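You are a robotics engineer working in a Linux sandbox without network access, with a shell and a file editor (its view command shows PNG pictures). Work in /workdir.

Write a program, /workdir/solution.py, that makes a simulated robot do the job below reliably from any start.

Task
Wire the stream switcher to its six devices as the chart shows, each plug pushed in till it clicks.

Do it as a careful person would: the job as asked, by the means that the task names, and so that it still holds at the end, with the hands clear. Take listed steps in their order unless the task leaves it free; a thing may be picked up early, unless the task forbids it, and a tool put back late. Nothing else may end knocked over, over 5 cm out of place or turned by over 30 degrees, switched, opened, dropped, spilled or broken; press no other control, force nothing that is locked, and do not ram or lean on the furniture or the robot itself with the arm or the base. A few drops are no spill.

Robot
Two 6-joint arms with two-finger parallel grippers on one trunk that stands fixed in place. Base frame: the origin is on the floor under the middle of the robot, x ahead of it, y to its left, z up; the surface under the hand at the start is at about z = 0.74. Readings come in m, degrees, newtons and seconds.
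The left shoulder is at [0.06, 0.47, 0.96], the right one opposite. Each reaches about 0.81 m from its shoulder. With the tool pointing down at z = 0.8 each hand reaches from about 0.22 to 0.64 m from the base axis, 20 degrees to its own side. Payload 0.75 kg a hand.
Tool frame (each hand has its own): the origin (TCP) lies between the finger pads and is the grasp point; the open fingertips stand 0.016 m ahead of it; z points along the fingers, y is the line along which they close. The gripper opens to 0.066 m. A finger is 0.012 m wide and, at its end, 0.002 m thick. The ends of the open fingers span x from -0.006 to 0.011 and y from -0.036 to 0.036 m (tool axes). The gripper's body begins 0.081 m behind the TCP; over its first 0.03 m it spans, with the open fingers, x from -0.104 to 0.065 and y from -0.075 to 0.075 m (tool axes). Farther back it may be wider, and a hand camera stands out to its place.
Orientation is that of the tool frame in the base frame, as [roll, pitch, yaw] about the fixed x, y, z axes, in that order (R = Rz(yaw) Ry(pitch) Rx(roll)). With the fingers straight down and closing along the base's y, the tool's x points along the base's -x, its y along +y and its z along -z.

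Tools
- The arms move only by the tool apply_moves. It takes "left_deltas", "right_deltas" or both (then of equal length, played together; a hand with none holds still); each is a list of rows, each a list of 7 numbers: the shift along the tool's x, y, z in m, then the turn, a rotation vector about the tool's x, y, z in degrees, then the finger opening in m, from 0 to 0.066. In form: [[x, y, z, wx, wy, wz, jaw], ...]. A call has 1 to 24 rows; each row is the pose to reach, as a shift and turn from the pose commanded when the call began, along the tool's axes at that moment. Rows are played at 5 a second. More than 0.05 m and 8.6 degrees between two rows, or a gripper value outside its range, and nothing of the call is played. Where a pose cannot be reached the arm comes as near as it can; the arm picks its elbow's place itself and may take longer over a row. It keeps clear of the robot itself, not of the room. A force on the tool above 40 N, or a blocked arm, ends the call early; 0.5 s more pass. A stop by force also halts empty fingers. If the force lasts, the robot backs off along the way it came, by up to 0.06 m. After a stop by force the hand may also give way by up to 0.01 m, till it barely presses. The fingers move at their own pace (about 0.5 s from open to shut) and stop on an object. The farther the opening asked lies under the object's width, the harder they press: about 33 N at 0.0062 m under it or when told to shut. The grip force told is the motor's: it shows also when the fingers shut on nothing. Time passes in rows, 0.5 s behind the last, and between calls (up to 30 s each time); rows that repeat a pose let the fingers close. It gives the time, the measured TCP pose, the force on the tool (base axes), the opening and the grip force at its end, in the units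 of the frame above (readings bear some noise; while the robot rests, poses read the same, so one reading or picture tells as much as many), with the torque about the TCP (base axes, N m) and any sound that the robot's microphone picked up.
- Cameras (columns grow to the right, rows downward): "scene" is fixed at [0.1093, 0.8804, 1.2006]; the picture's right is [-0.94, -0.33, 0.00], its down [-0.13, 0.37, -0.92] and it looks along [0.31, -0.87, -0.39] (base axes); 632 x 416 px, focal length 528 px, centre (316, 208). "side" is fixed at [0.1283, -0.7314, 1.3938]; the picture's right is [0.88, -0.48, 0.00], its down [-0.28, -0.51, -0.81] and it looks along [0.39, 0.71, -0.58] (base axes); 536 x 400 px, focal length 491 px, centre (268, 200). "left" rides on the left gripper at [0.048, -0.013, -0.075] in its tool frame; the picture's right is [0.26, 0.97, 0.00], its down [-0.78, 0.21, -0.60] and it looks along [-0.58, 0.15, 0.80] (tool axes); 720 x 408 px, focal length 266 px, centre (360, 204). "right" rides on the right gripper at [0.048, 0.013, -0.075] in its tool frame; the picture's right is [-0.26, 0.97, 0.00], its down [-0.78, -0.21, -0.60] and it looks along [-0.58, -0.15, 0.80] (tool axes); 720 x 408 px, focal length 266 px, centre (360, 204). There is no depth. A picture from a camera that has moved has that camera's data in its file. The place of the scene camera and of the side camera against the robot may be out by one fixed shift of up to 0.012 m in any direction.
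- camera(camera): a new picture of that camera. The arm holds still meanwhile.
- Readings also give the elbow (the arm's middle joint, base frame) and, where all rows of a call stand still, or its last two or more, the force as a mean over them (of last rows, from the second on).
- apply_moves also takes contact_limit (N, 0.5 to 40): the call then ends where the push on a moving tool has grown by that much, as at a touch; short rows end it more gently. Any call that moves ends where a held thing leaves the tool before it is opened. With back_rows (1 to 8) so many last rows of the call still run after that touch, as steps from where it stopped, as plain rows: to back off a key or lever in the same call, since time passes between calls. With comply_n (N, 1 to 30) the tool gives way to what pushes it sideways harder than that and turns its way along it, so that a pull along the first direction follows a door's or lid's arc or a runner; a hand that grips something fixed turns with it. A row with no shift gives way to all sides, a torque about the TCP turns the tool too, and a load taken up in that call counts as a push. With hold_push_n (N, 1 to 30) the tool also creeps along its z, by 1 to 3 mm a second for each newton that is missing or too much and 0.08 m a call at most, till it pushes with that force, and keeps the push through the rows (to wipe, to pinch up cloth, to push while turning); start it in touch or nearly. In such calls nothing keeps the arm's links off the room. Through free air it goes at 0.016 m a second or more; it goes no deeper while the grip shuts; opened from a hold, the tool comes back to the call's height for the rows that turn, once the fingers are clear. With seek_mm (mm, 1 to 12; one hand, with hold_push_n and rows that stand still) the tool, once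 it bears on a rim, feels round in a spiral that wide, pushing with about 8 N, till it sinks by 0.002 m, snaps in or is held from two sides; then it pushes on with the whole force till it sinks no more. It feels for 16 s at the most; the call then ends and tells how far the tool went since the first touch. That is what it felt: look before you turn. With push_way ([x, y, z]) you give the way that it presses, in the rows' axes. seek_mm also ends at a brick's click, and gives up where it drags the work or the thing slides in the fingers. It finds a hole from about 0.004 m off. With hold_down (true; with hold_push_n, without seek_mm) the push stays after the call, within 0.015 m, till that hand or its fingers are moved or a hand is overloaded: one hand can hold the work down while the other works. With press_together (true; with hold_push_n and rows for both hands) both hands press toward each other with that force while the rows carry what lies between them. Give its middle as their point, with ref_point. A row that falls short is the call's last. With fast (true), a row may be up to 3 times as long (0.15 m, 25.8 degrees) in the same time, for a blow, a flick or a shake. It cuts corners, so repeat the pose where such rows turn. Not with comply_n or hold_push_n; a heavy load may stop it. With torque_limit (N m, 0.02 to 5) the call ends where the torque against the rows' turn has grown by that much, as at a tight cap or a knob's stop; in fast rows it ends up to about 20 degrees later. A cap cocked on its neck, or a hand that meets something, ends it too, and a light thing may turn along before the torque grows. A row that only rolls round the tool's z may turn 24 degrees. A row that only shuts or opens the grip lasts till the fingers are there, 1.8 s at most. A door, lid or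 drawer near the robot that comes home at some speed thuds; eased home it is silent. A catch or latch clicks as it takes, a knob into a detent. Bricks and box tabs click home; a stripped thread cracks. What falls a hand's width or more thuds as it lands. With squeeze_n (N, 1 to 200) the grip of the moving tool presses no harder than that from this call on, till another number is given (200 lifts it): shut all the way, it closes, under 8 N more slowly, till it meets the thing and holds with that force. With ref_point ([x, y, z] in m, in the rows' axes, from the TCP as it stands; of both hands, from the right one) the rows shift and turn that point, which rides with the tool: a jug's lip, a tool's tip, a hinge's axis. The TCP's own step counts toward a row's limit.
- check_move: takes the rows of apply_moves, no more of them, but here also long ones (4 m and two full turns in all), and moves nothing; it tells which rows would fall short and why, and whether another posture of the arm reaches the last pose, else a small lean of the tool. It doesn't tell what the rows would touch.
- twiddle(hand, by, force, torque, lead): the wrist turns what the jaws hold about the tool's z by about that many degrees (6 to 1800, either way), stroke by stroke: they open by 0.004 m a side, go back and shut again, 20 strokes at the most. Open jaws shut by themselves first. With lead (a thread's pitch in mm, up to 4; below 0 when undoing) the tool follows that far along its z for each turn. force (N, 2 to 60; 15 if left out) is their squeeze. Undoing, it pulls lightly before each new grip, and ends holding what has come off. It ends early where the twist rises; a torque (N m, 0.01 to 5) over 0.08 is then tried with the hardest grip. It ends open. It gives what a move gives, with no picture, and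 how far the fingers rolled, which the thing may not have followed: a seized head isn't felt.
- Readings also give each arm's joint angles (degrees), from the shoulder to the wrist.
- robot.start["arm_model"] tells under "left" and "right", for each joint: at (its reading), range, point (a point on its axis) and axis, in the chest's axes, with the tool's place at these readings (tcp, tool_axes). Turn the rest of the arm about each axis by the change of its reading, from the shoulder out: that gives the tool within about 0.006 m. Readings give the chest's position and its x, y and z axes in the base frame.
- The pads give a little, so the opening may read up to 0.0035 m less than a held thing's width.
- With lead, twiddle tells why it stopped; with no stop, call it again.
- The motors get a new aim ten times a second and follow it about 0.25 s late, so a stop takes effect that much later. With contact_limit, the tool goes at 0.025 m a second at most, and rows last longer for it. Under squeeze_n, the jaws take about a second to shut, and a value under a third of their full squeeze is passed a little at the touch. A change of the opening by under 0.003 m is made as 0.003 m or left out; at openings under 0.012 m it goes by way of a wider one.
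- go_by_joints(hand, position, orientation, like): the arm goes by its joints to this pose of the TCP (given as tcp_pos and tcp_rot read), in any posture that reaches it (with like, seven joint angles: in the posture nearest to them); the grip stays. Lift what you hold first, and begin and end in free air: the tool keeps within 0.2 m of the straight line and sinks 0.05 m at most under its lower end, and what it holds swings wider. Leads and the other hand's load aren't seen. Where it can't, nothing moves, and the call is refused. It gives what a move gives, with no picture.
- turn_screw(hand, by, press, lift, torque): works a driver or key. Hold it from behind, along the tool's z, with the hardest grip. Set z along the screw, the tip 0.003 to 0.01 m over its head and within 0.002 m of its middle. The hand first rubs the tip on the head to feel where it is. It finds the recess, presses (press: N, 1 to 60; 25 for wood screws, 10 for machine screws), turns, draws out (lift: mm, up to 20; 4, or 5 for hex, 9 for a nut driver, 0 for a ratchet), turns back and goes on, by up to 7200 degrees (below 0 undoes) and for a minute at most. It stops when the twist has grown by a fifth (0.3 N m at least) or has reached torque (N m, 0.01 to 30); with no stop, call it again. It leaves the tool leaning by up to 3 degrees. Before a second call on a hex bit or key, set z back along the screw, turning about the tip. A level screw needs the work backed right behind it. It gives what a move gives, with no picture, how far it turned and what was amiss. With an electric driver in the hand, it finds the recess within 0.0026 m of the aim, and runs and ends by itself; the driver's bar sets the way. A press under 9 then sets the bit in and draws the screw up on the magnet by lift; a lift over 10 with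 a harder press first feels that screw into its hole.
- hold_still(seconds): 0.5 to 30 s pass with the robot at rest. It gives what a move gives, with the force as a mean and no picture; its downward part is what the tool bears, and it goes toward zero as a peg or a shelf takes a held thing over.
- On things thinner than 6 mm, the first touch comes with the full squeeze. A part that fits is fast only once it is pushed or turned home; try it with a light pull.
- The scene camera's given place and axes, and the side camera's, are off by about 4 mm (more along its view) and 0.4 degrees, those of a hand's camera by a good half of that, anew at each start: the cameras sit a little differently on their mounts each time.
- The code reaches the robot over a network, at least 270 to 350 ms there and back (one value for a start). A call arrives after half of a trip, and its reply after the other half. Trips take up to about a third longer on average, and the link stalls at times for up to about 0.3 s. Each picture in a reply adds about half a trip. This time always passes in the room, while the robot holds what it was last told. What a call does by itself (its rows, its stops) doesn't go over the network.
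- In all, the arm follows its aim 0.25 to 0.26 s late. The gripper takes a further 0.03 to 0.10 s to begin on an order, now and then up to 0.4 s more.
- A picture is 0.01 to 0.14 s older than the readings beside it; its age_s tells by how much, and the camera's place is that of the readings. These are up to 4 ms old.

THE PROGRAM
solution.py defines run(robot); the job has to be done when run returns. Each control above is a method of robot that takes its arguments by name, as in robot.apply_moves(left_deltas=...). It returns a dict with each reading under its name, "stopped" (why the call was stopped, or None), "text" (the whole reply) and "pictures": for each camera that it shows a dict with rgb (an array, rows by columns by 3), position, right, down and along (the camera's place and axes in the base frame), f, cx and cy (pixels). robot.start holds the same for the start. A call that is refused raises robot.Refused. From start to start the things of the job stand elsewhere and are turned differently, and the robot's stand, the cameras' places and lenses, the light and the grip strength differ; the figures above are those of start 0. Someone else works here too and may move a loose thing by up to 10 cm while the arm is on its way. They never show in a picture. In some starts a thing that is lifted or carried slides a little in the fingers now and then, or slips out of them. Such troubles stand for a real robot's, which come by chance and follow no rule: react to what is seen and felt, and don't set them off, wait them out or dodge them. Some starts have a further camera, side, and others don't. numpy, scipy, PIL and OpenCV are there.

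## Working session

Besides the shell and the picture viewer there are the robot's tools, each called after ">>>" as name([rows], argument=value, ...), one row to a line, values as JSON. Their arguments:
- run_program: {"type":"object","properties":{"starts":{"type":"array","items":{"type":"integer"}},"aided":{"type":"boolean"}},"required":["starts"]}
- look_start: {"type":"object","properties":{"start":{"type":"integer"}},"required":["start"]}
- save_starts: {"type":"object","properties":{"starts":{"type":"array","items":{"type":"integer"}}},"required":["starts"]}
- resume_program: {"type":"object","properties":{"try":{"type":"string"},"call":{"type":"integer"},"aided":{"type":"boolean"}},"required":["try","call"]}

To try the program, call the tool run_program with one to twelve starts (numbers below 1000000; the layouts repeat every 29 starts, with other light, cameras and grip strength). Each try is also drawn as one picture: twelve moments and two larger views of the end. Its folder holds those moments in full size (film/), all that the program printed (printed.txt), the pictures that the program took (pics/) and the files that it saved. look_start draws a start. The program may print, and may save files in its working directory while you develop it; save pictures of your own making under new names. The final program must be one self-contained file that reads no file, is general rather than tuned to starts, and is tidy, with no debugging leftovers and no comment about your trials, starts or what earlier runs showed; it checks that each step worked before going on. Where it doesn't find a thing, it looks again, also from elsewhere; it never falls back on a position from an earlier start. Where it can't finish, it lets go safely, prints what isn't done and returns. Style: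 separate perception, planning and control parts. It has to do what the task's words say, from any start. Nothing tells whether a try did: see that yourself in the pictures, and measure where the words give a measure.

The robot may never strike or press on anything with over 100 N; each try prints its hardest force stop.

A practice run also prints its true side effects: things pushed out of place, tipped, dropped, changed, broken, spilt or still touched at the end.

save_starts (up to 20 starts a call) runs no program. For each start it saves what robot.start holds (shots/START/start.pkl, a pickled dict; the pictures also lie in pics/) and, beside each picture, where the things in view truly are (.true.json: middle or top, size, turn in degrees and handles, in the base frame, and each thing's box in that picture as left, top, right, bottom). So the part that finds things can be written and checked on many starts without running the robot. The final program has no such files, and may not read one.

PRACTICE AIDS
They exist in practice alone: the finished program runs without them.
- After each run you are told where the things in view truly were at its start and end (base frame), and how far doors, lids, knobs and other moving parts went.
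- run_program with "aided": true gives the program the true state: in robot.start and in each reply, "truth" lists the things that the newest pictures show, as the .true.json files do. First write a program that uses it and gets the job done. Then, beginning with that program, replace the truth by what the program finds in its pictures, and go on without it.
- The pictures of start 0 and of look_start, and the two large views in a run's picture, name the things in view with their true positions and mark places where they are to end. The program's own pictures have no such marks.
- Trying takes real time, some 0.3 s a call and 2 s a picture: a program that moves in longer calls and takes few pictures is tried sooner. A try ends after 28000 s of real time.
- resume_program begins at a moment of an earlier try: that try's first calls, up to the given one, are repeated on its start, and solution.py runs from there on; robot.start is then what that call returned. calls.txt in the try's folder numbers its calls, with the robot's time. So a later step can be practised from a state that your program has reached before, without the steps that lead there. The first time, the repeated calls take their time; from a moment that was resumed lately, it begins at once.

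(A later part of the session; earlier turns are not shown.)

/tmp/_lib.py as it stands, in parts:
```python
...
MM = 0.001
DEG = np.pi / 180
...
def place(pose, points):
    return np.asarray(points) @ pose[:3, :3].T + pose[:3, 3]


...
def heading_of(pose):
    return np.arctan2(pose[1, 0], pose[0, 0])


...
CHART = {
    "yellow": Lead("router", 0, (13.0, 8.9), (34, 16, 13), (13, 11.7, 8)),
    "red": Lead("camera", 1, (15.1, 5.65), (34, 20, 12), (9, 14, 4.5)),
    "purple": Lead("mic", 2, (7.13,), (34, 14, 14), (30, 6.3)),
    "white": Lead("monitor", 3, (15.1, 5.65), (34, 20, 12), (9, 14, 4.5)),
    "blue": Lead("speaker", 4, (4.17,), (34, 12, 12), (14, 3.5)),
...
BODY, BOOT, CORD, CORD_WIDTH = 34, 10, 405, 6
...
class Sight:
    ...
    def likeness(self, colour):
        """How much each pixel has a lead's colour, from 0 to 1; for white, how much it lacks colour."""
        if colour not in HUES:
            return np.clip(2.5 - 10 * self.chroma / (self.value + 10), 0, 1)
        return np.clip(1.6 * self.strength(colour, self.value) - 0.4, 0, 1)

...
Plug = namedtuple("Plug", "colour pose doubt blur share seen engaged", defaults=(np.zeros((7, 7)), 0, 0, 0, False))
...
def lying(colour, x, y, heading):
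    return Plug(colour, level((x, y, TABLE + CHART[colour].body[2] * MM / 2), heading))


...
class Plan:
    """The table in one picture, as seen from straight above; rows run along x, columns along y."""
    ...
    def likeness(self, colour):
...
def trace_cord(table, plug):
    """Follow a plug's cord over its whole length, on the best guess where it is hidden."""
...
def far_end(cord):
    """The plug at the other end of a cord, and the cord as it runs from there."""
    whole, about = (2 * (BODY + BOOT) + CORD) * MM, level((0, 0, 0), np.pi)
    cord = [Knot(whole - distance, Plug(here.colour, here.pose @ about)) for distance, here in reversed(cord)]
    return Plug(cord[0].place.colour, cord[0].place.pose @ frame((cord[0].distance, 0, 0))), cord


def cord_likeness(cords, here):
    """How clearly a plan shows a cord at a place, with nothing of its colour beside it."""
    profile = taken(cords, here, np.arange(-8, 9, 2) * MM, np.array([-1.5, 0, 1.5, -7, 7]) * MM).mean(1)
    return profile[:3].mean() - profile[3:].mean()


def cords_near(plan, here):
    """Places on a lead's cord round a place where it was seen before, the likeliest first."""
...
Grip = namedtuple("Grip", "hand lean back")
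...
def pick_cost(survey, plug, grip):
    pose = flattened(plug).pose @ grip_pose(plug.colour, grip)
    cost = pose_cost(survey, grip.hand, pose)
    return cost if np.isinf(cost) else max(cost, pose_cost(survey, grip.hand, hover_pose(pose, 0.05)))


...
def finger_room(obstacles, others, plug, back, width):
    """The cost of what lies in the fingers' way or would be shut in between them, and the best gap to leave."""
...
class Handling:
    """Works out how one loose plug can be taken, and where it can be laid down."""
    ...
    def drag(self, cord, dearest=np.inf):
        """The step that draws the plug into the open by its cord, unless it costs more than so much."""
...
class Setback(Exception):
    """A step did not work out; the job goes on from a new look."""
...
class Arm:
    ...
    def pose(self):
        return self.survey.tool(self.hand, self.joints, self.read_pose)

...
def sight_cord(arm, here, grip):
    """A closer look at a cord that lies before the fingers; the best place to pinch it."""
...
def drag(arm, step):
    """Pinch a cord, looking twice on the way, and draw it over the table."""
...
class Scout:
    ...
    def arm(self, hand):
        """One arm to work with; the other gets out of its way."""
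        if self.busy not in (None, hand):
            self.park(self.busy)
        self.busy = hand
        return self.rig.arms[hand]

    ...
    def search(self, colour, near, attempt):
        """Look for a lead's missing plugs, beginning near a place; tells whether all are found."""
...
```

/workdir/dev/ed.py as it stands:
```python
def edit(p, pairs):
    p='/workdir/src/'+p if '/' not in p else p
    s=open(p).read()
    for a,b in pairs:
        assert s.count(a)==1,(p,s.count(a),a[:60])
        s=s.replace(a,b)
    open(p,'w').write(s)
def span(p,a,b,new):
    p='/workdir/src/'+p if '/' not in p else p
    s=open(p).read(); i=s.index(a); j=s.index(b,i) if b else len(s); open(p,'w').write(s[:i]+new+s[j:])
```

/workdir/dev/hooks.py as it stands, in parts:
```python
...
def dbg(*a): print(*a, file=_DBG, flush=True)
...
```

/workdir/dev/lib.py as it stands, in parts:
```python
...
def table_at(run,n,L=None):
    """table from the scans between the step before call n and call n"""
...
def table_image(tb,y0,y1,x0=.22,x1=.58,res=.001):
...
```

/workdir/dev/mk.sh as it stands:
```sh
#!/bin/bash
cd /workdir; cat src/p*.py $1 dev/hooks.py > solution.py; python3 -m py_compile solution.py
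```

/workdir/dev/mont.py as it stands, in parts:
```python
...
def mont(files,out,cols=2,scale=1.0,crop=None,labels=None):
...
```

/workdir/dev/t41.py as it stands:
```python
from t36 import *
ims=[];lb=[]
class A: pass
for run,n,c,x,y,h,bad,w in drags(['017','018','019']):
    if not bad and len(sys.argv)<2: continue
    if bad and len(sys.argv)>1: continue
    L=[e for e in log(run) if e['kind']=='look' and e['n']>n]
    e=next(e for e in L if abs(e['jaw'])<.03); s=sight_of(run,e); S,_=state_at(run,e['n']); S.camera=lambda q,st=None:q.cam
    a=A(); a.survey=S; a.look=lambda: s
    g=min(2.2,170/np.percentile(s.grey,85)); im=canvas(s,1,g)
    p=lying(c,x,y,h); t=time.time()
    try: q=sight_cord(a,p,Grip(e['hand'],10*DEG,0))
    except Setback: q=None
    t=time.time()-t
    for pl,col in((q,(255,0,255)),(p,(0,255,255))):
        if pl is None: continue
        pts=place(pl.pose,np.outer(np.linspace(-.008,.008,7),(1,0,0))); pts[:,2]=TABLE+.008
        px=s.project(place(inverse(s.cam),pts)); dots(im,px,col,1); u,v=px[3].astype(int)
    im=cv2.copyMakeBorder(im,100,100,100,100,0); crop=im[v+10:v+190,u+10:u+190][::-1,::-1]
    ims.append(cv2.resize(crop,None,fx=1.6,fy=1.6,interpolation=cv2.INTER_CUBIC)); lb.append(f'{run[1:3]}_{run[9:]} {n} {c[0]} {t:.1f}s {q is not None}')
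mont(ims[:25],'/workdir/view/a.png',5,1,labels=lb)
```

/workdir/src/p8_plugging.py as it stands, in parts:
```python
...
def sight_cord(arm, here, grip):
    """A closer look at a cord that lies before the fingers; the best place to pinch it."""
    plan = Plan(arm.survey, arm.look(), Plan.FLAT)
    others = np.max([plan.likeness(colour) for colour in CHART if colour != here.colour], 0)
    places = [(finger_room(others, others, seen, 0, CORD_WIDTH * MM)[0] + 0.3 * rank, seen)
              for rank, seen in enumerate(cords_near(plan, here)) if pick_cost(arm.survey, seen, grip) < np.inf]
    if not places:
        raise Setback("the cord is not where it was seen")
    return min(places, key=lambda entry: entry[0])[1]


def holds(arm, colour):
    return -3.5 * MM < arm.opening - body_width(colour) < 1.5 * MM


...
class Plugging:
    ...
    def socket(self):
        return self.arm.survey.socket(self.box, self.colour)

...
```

View /workdir/view/a.png

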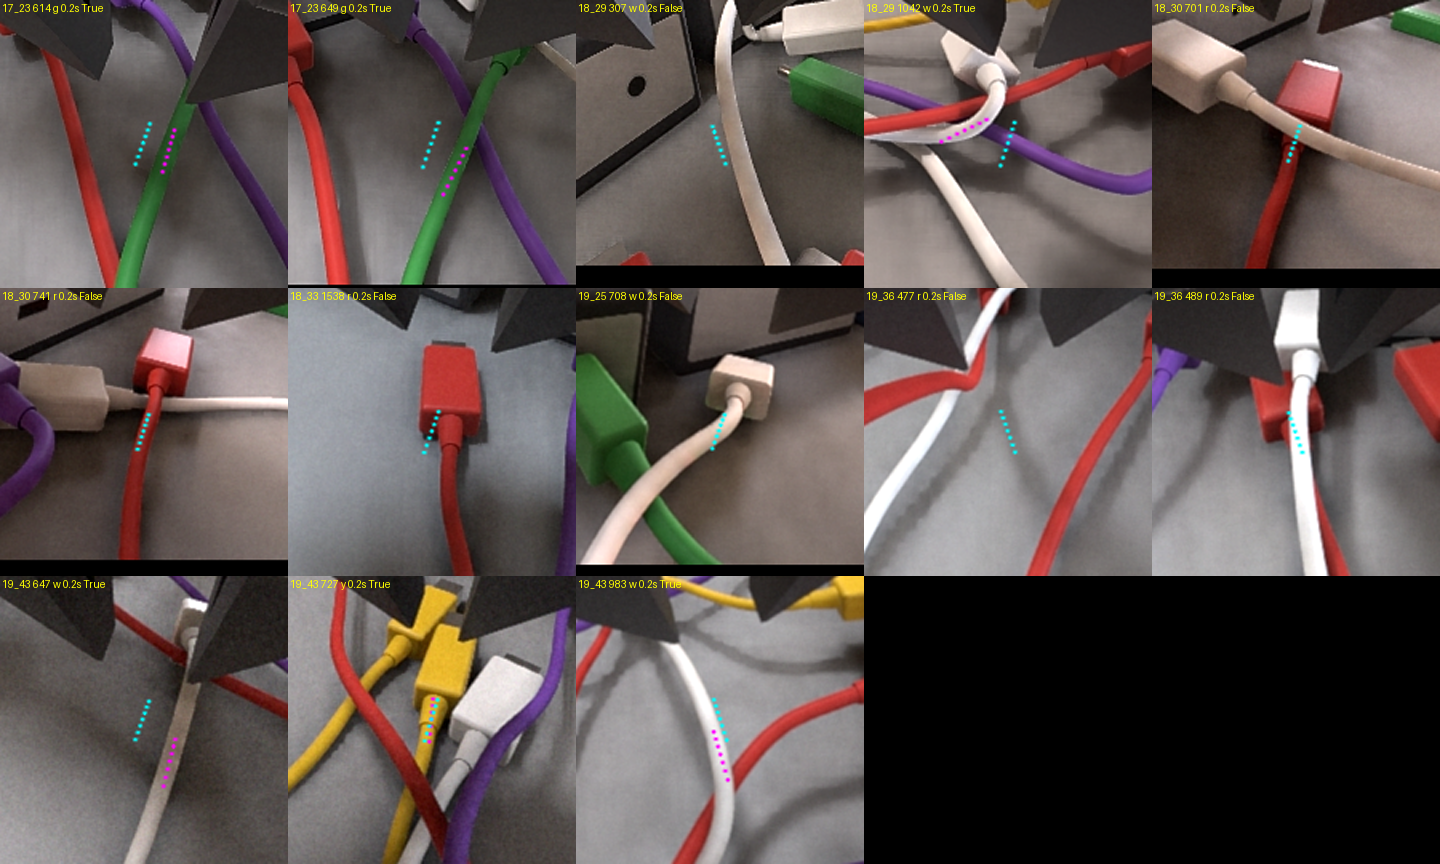

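```bash
cd /workdir/dev; python3 - <<'E'
s=open('t41.py').read()
s=s.replace("try: q=sight_cord(a,p,Grip(e['hand'],10*DEG,0))","lean=int(re.search(rf'== #{n} drag.*lean(\\d+)',open(f'/workdir/runs/{run}/dbg.txt').read()).group(1)); G=Grip(e['hand'],lean*DEG,0); pl=Plan(S,s,Plan.FLAT); cs=cords_near(pl,p)\n    print(run,n,c,lean,[(round(float(cord_likeness(pl.likeness(c),k)),2),round(pick_cost(S,k,G),1)) for k in cs],round(pick_cost(S,p,G),1))\n    try: q=sight_cord(a,p,G)")
open('t41.py','w').write(s)
E
python3 t41.py; python3 t41.py good | cut -c1-150
```

```text
017_start23 614 green 25 [(0.96, 0), (0.95, 0), (0.92, 0), (0.94, 0), (0.83, 0)] 0
017_start23 649 green 25 [(0.87, 0), (0.9, 0), (0.91, 0), (0.89, 0), (0.87, 0)] 0
018_start29 307 white 40 [(0.95, np.float64(0.1)), (0.9, np.float64(0.1)), (0.81, np.float64(0.1)), (0.76, np.float64(0.1)), (0.76, inf)] 0.5
018_start29 1042 white 25 [(0.97, 0), (0.95, 0), (0.91, 0)] 0
018_start30 701 red 40 [(0.96, 0), (0.89, 0), (0.51, np.float64(0.3))] 0.3
018_start30 741 red 40 [(0.96, 0), (0.96, 0), (0.94, 0), (0.91, np.float64(0.0)), (0.9, 0)] 0
018_start33 1538 red 25 [(0.92, 0), (0.84, 0), (0.67, 0), (0.5, 0), (0.5, 0)] 0
019_start25 708 white 40 [(0.98, inf), (0.96, inf), (0.99, inf), (0.95, inf), (0.97, inf)] 0.3
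019_start36 477 red 25 [] 0
019_start36 489 red 25 [(0.92, 0), (0.88, 0), (0.61, 0)] 0
019_start43 647 white 25 [(0.68, 0), (0.52, 0), (0.57, 0), (0.48, 0)] 0
019_start43 727 yellow 25 [(0.96, 0), (0.89, 0), (0.73, 0), (0.69, 0), (0.53, 0)] 0
019_start43 983 white 25 [(0.93, 0), (0.91, 0), (0.91, 0), (0.94, 0), (0.84, 0)] 0
017_start14 375 white 25 [(0.76, 0), (0.59, 0), (0.51, 0), (0.48, 0), (0.45, 0)] 0
017_start14 593 yellow 25 [(0.93, 0), (0.94, 0), (0.93, 0), (0.96, 0), (0.92, 0)] 0
017_start22 410 red 25 [(0.89, 0), (0.83, 0), (0.92, 0), (0.66, 0), (0.51, 0)] 0
017_start23 738 green 25 [(0.92, 0), (0.88, 0), (0.86, 0), (0.84, 0), (0.68, 0)] 0
017_start23 771 green 25 [(0.86, np.float64(0.4)), (0.84, 0), (0.86, np.float64(0.8)), (0.86, 0), (0.82, np.float64(0.5))] 0.0
017_start7 109 white 25 [(0.9, 0), (0.85, 0), (0.8, 0), (0.87, 0), (0.66, 0)] 0
017_start7 457 red 25 [(0.92, 0), (0.9, 0), (0.72, np.float64(2.1)), (0.59, inf), (0.47, 0)] 0
017_start7 605 green 25 [(0.82, 0), (0.85, 0), (0.82, 0), (0.87, 0), (0.68, 0)] 0
018_start29 369 white 40 [(0.89, np.float64(0.3)), (0.93, np.float64(0.0)), (0.9, np.float64(1.3)), (0.89, inf), (0.91, np.float64(0.1))] 0.3
018_start29 386 white 25 [(0.9, 0), (0.89, 0), (0.9, 0), (0.92, 0), (0.87, 0)] 0
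018_start29 588 yellow 25 [(0.93, 0), (0.91, 0), (0.87, 0), (0.91, 0), (0.69, 0)] 0
018_start29 1095 white 25 [(0.93, 0), (0.77, 0), (0.75, 0), (0.6, 0)] 0
018_start30 348 purple 25 [(0.93, np.float64(0.8)), (0.88, np.float64(0.0)), (0.91, np.float64(0.3)), (0.84, 0), (0.71, np.float64(0.2))] 0
018_start31 484 red 25 [(0.94, 0), (0.91, 0), (0.67, 0), (0.69, 0), (0.55, 0)] 0
018_start33 882 yellow 25 [(0.96, 0), (0.96, 0), (0.96, 0), (0.95, 0), (0.94, 0)] 0
018_start34 403 red 25 [(0.93, 0), (0.88, 0), (0.86, 0), (0.88, 0), (0.68, inf)] 0
018_start37 301 white 25 [(0.94, 0), (0.91, 0), (0.87, 0), (0.67, 0), (0.51, 0)] 0
018_start42 90 white 25 [(0.88, 0), (0.77, 0), (0.69, 0), (0.74, 0), (0.57, 0)] 0
019_start25 279 white 25 [(0.9, 0), (0.94, 0), (0.88, 0), (0.58, 0)] 0
019_start25 290 white 25 [(0.9, 0), (0.92, 0), (0.82, 0), (0.72, 0), (0.62, 0)] 0
019_start25 845 red 25 [(0.98, 0), (0.96, 0), (0.97, 0), (0.95, 0), (0.9, np.float64(0.0))] 0
019_start29 382 yellow 25 [(0.94, 0), (0.93, 0), (0.89, 0), (0.92, 0), (0.73, 0)] 0
019_start38 215 blue 25 [(0.91, 0), (0.95, 0), (0.98, 0), (0.9, 0), (0.89, 0)] 0
019_start39 525 red 25 [(0.95, 0), (0.91, 0), (0.72, 0), (0.58, 0), (0.46, 0)] 0
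019_start42 110 white 25 [(0.86, 0), (0.77, 0), (0.74, 0), (0.67, 0), (0.5, 0)] 0
019_start43 716 yellow 25 [(0.93, 0), (0.93, 0), (0.79, 0), (0.63, 0), (0.48, 0)] 0
019_start43 759 yellow 25 [(0.94, 0), (0.95, 0), (0.95, 0), (0.91, 0), (0.9, 0)] 0
019_start43 886 white 25 [(0.91, 0), (0.77, 0), (0.59, 0), (0.62, 0), (0.54, 0)] 0
```

```bash
cd /workdir; cat > /tmp/e4.py <<'E'
import sys; sys.path.insert(0,'/workdir/dev')
from ed import *
span('p8_plugging.py','    places = [(finger_room(others, others, seen','def holds(arm, colour):','''    places = cords_near(plan, here)
    places += [lying(here.colour, *seen.pose[:2, 3], heading_of(here.pose)) for seen in places]
    costs = [finger_room(others, others, seen, 0, CORD_WIDTH * MM)[0] + pick_cost(arm.survey, seen, grip) + 0.3 * rank
             for rank, seen in enumerate(places)]
    if not np.isfinite(costs).any():
        raise Setback("the cord is not where it was seen")
    return places[np.argmin(costs)]


''')
E
python3 /tmp/e4.py; grep -n "search" runs/019_start4[34]/dbg.txt runs/019_start36/dbg.txt runs/018*/dbg.txt | grep False | head -20
cat > dev/t38.py <<'E'
from lib import *
ims=[];lb=[]
for arg in sys.argv[1:]:
    run,n,c=arg.split(':'); run=run.replace('_','_start'); tb=table_at(run,int(n)); colour=next(x for x in CHART if x[0]==c[0]); t=time.time()
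    if c.endswith('s') or not tb.loose[colour]:
        box=next(b for b,x in tb.survey.filled if x==colour); plug,cord=far_end(trace_cord(tb,Plug(colour,tb.survey.socket(box,colour),engaged=True)))
    else: plug=tb.loose[colour][0]; cord=trace_cord(tb,plug)
    st=Handling(tb,plug).drag(cord); t=time.time()-t
    y=np.mean([k.place.pose[1,3] for k in cord]); im,to=table_image(tb,y-.25,y+.25)
    for k in cord:
        q=to(k.place.pose[None,:3,3])[0]; cv2.circle(im,(int(q[0]),int(q[1])),2,(0,255,255),-1)
    if st:
        a,b=(tuple(int(v) for v in to(p.pose[None,:3,3])[0]) for p in (st.plug,st.spot)); cv2.arrowedLine(im,a,b,(255,0,255),2)
    print(arg,f'{t:.1f}s',st and (st.grip,st.gap)); ims.append(im); lb.append(arg)
mont(ims,'/workdir/view/a.png',3,1,labels=lb)
E
```

```text
runs/019_start43/dbg.txt:1444:!! #1036 search white False
runs/019_start43/dbg.txt:1482:!! #1072 search white False
runs/019_start44/dbg.txt:923:!! #659 search green False
runs/019_start44/dbg.txt:1024:!! #740 search green False
runs/019_start44/dbg.txt:1064:!! #778 search green False
runs/019_start44/dbg.txt:1106:!! #818 search green False
runs/019_start36/dbg.txt:742:!! #545 search red False
```

```bash
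cd /workdir/dev; python3 t38.py 019_43:1036:ws 019_44:659:gs 019_44:740:gs 019_36:545:rs 019_36:474:r 019_25:705:w
```

```text
019_43:1036:ws 0.6s (Grip(hand='right', lean=0.4363323129985824, back=0), 0.007)Traceback (most recent call last):
  File "/workdir/dev/t38.py", line 6, in <module>
    box=next(b for b,x in tb.survey.filled if x==colour); plug,cord=far_end(trace_cord(tb,Plug(colour,tb.survey.socket(box,colour),engaged=True)))
StopIteration
```

View /workdir/view/a.png

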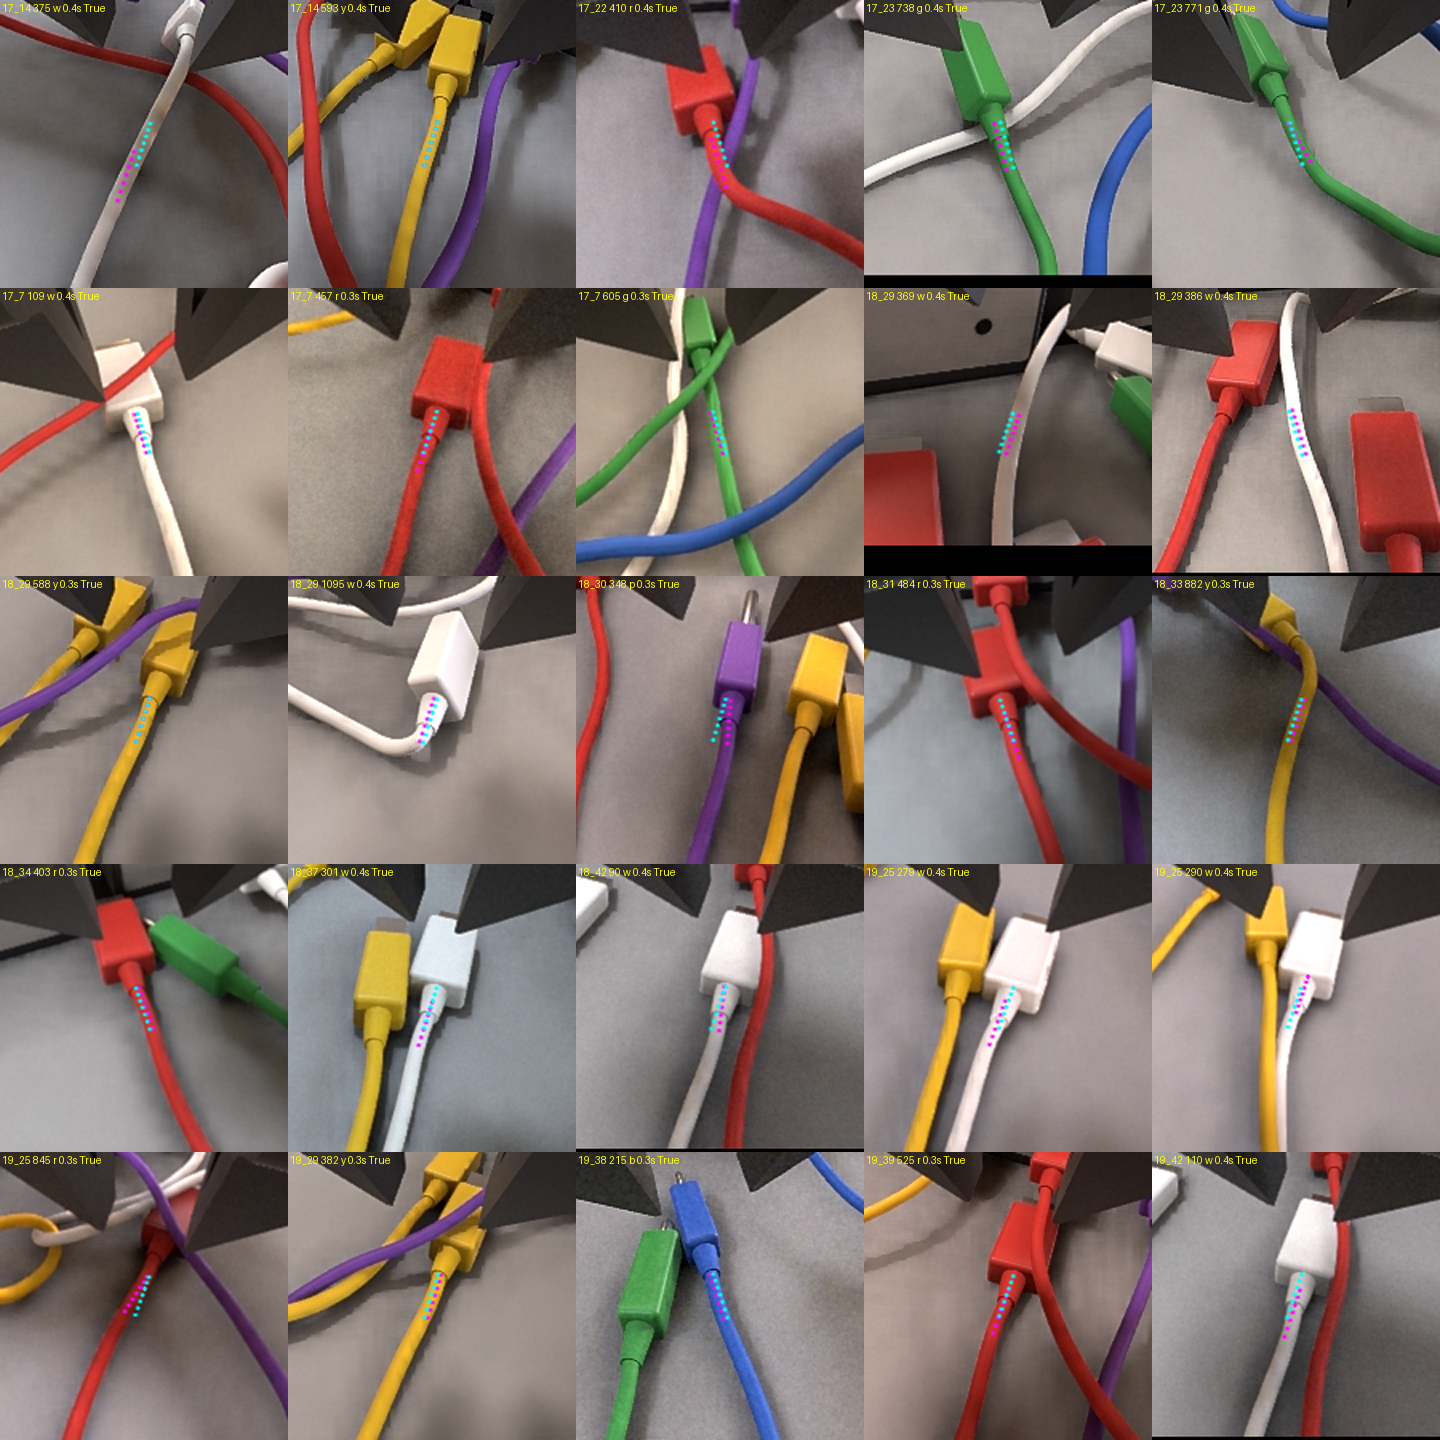

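```bash
cd /workdir/dev; python3 t38.py 019_43:1036:ws 019_44:659:g 019_44:740:gs 019_36:545:rs 019_36:474:r 019_25:705:w
```

```text
019_43:1036:ws 0.6s (Grip(hand='right', lean=0.4363323129985824, back=0), 0.007)
019_44:659:g 0.6s (Grip(hand='left', lean=0.4363323129985824, back=0), 0.007)
019_44:740:gs 0.7s (Grip(hand='left', lean=0.4363323129985824, back=0), 0.004)Traceback (most recent call last):
  File "/workdir/dev/t38.py", line 6, in <module>
    box=next(b for b,x in tb.survey.filled if x==colour); plug,cord=far_end(trace_cord(tb,Plug(colour,tb.survey.socket(box,colour),engaged=True)))
StopIteration
```

View /workdir/view/a.png

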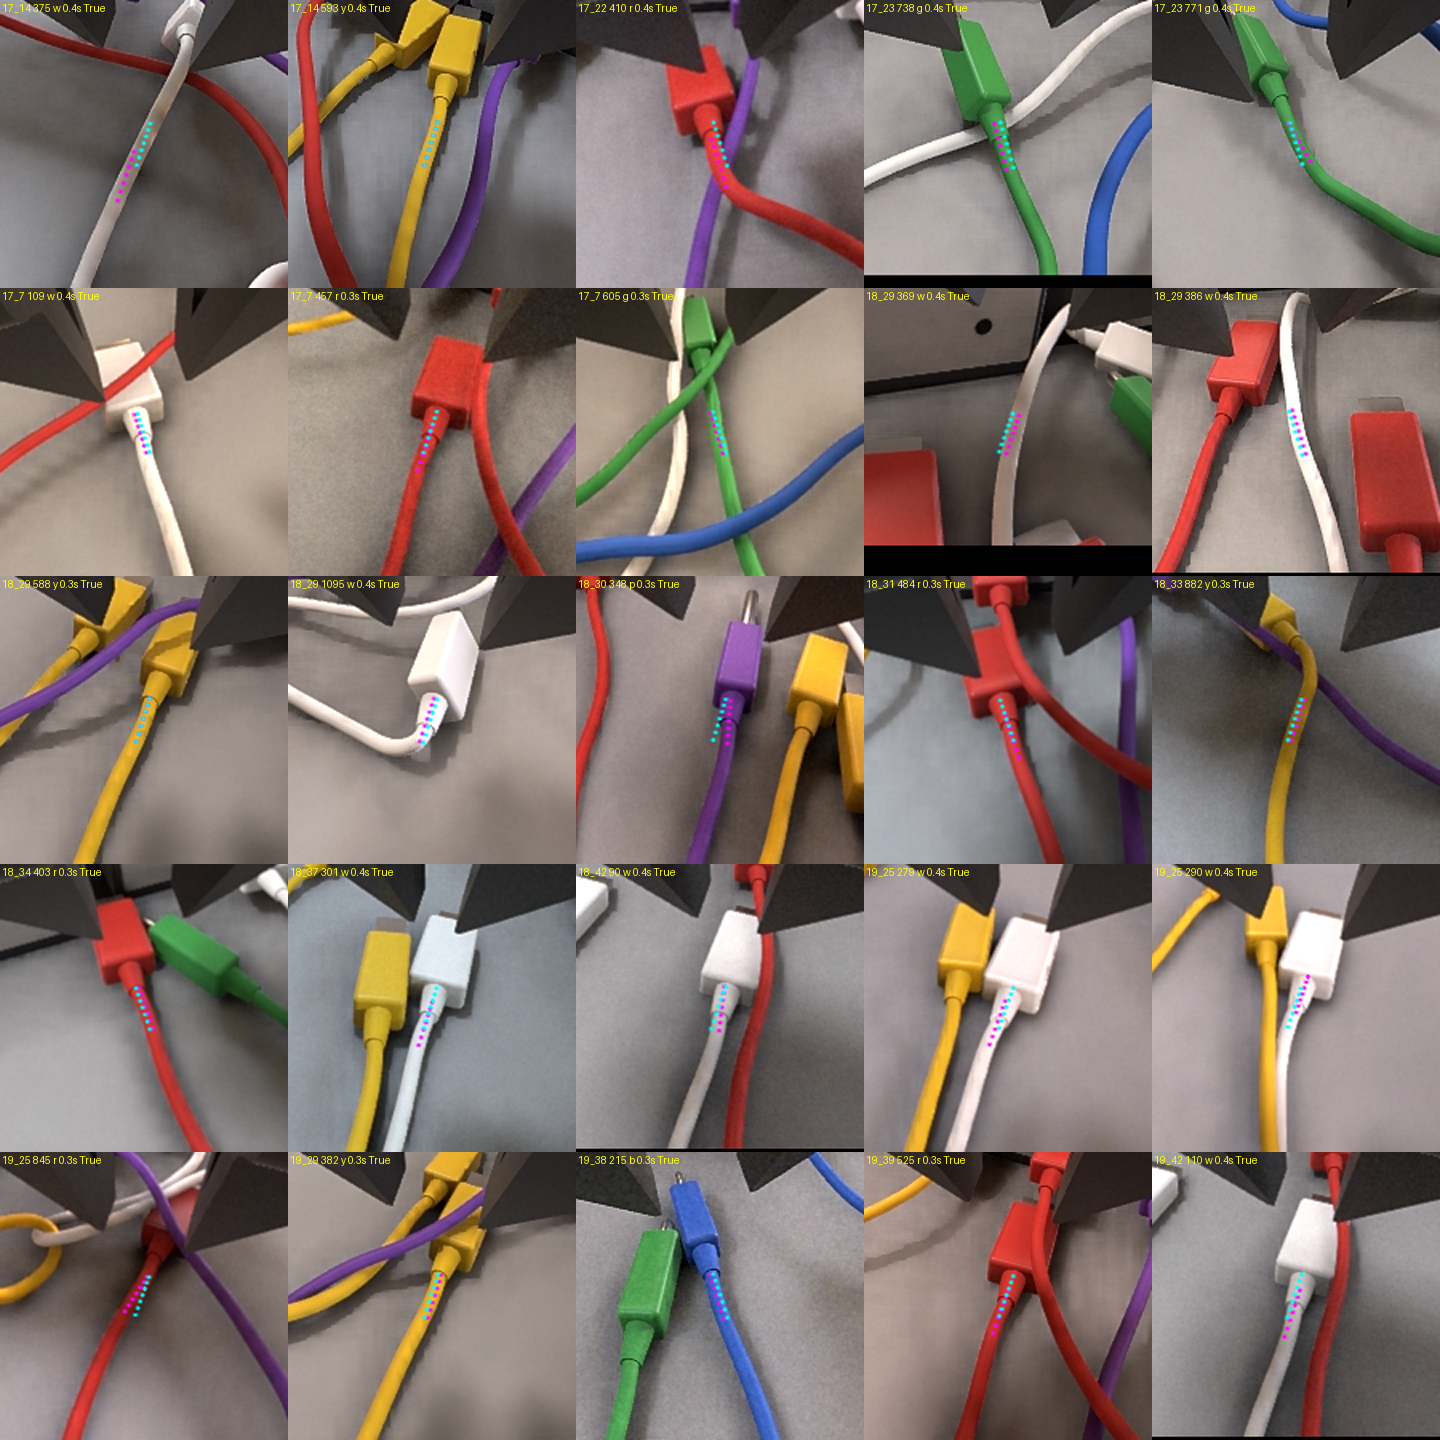

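```bash
cd /workdir/dev; rm ../view/a.png; python3 t38.py 019_43:1036:ws 019_44:740:gs 019_36:474:r
```

```text
019_43:1036:ws 0.6s (Grip(hand='right', lean=0.4363323129985824, back=0), 0.007)
019_44:740:gs 0.6s (Grip(hand='left', lean=0.4363323129985824, back=0), 0.004)Traceback (most recent call last):
  File "/workdir/dev/t38.py", line 4, in <module>
    run,n,c=arg.split(':'); run=run.replace('_','_start'); tb=table_at(run,int(n)); colour=next(x for x in CHART if x[0]==c[0]); t=time.time()
                                                              ~~~~~~~~^^^^^^^^^^^^
  File "/workdir/dev/lib.py", line 80, in table_at
    S=new_survey(start(int(run.split('start')[1])%29)); e=next((x for x in L if x['n']>es[-1]['n']),es[-1])
                                                                                                    ~~^^^^
IndexError: list index out of range
```

View /workdir/view/a.png

```text
The path /workdir/view/a.png does not exist. Please provide a valid path.
```

```bash
cd /workdir/dev; grep "== #.*drag" ../runs/019_start36/dbg.txt | head -3; python3 t38.py 019_43:1036:ws 019_44:740:gs 019_36:$(grep -m1 -oP '== #\K\d+(?= drag)' ../runs/019_start36/dbg.txt):r && echo done
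```

```text
== #477 drag r(449,-117,49) z746 s0.00 r lean25 back0 gap7 pull0 r(381,-135,7)
== #489 drag r(500,-82,22) z746 s0.00 r lean25 back0 gap2 pull0 r(408,-57,-7)
019_43:1036:ws 0.7s (Grip(hand='right', lean=0.4363323129985824, back=0), 0.007)
019_44:740:gs 0.6s (Grip(hand='left', lean=0.4363323129985824, back=0), 0.004)
019_36:477:r 0.7s (Grip(hand='right', lean=0.4363323129985824, back=0), 0.007)
done
```

View /workdir/view/a.png

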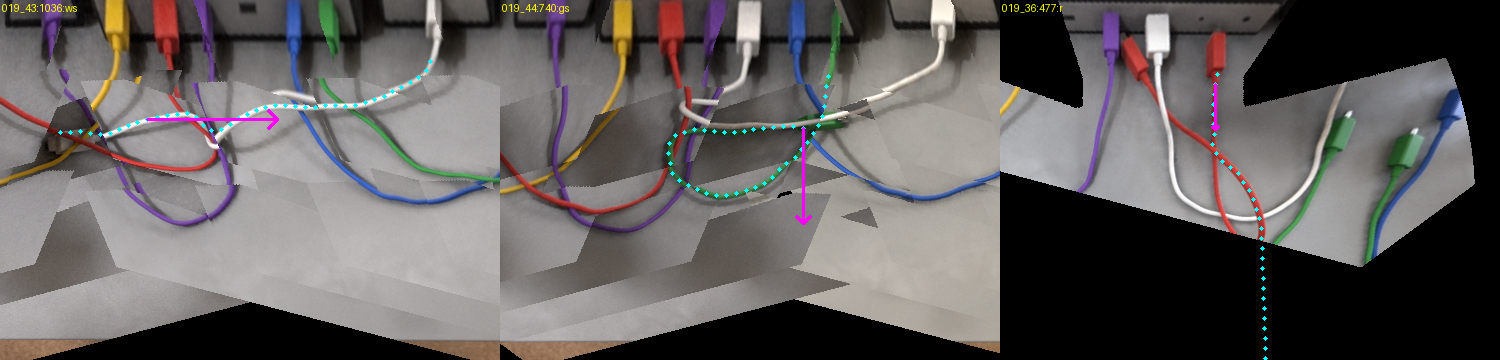

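```bash
cd /workdir; dev/mk.sh && cp -r src old/src_020 && python3 -m pyflakes solution.py 2>/dev/null | head
```

```text
(no output)
```

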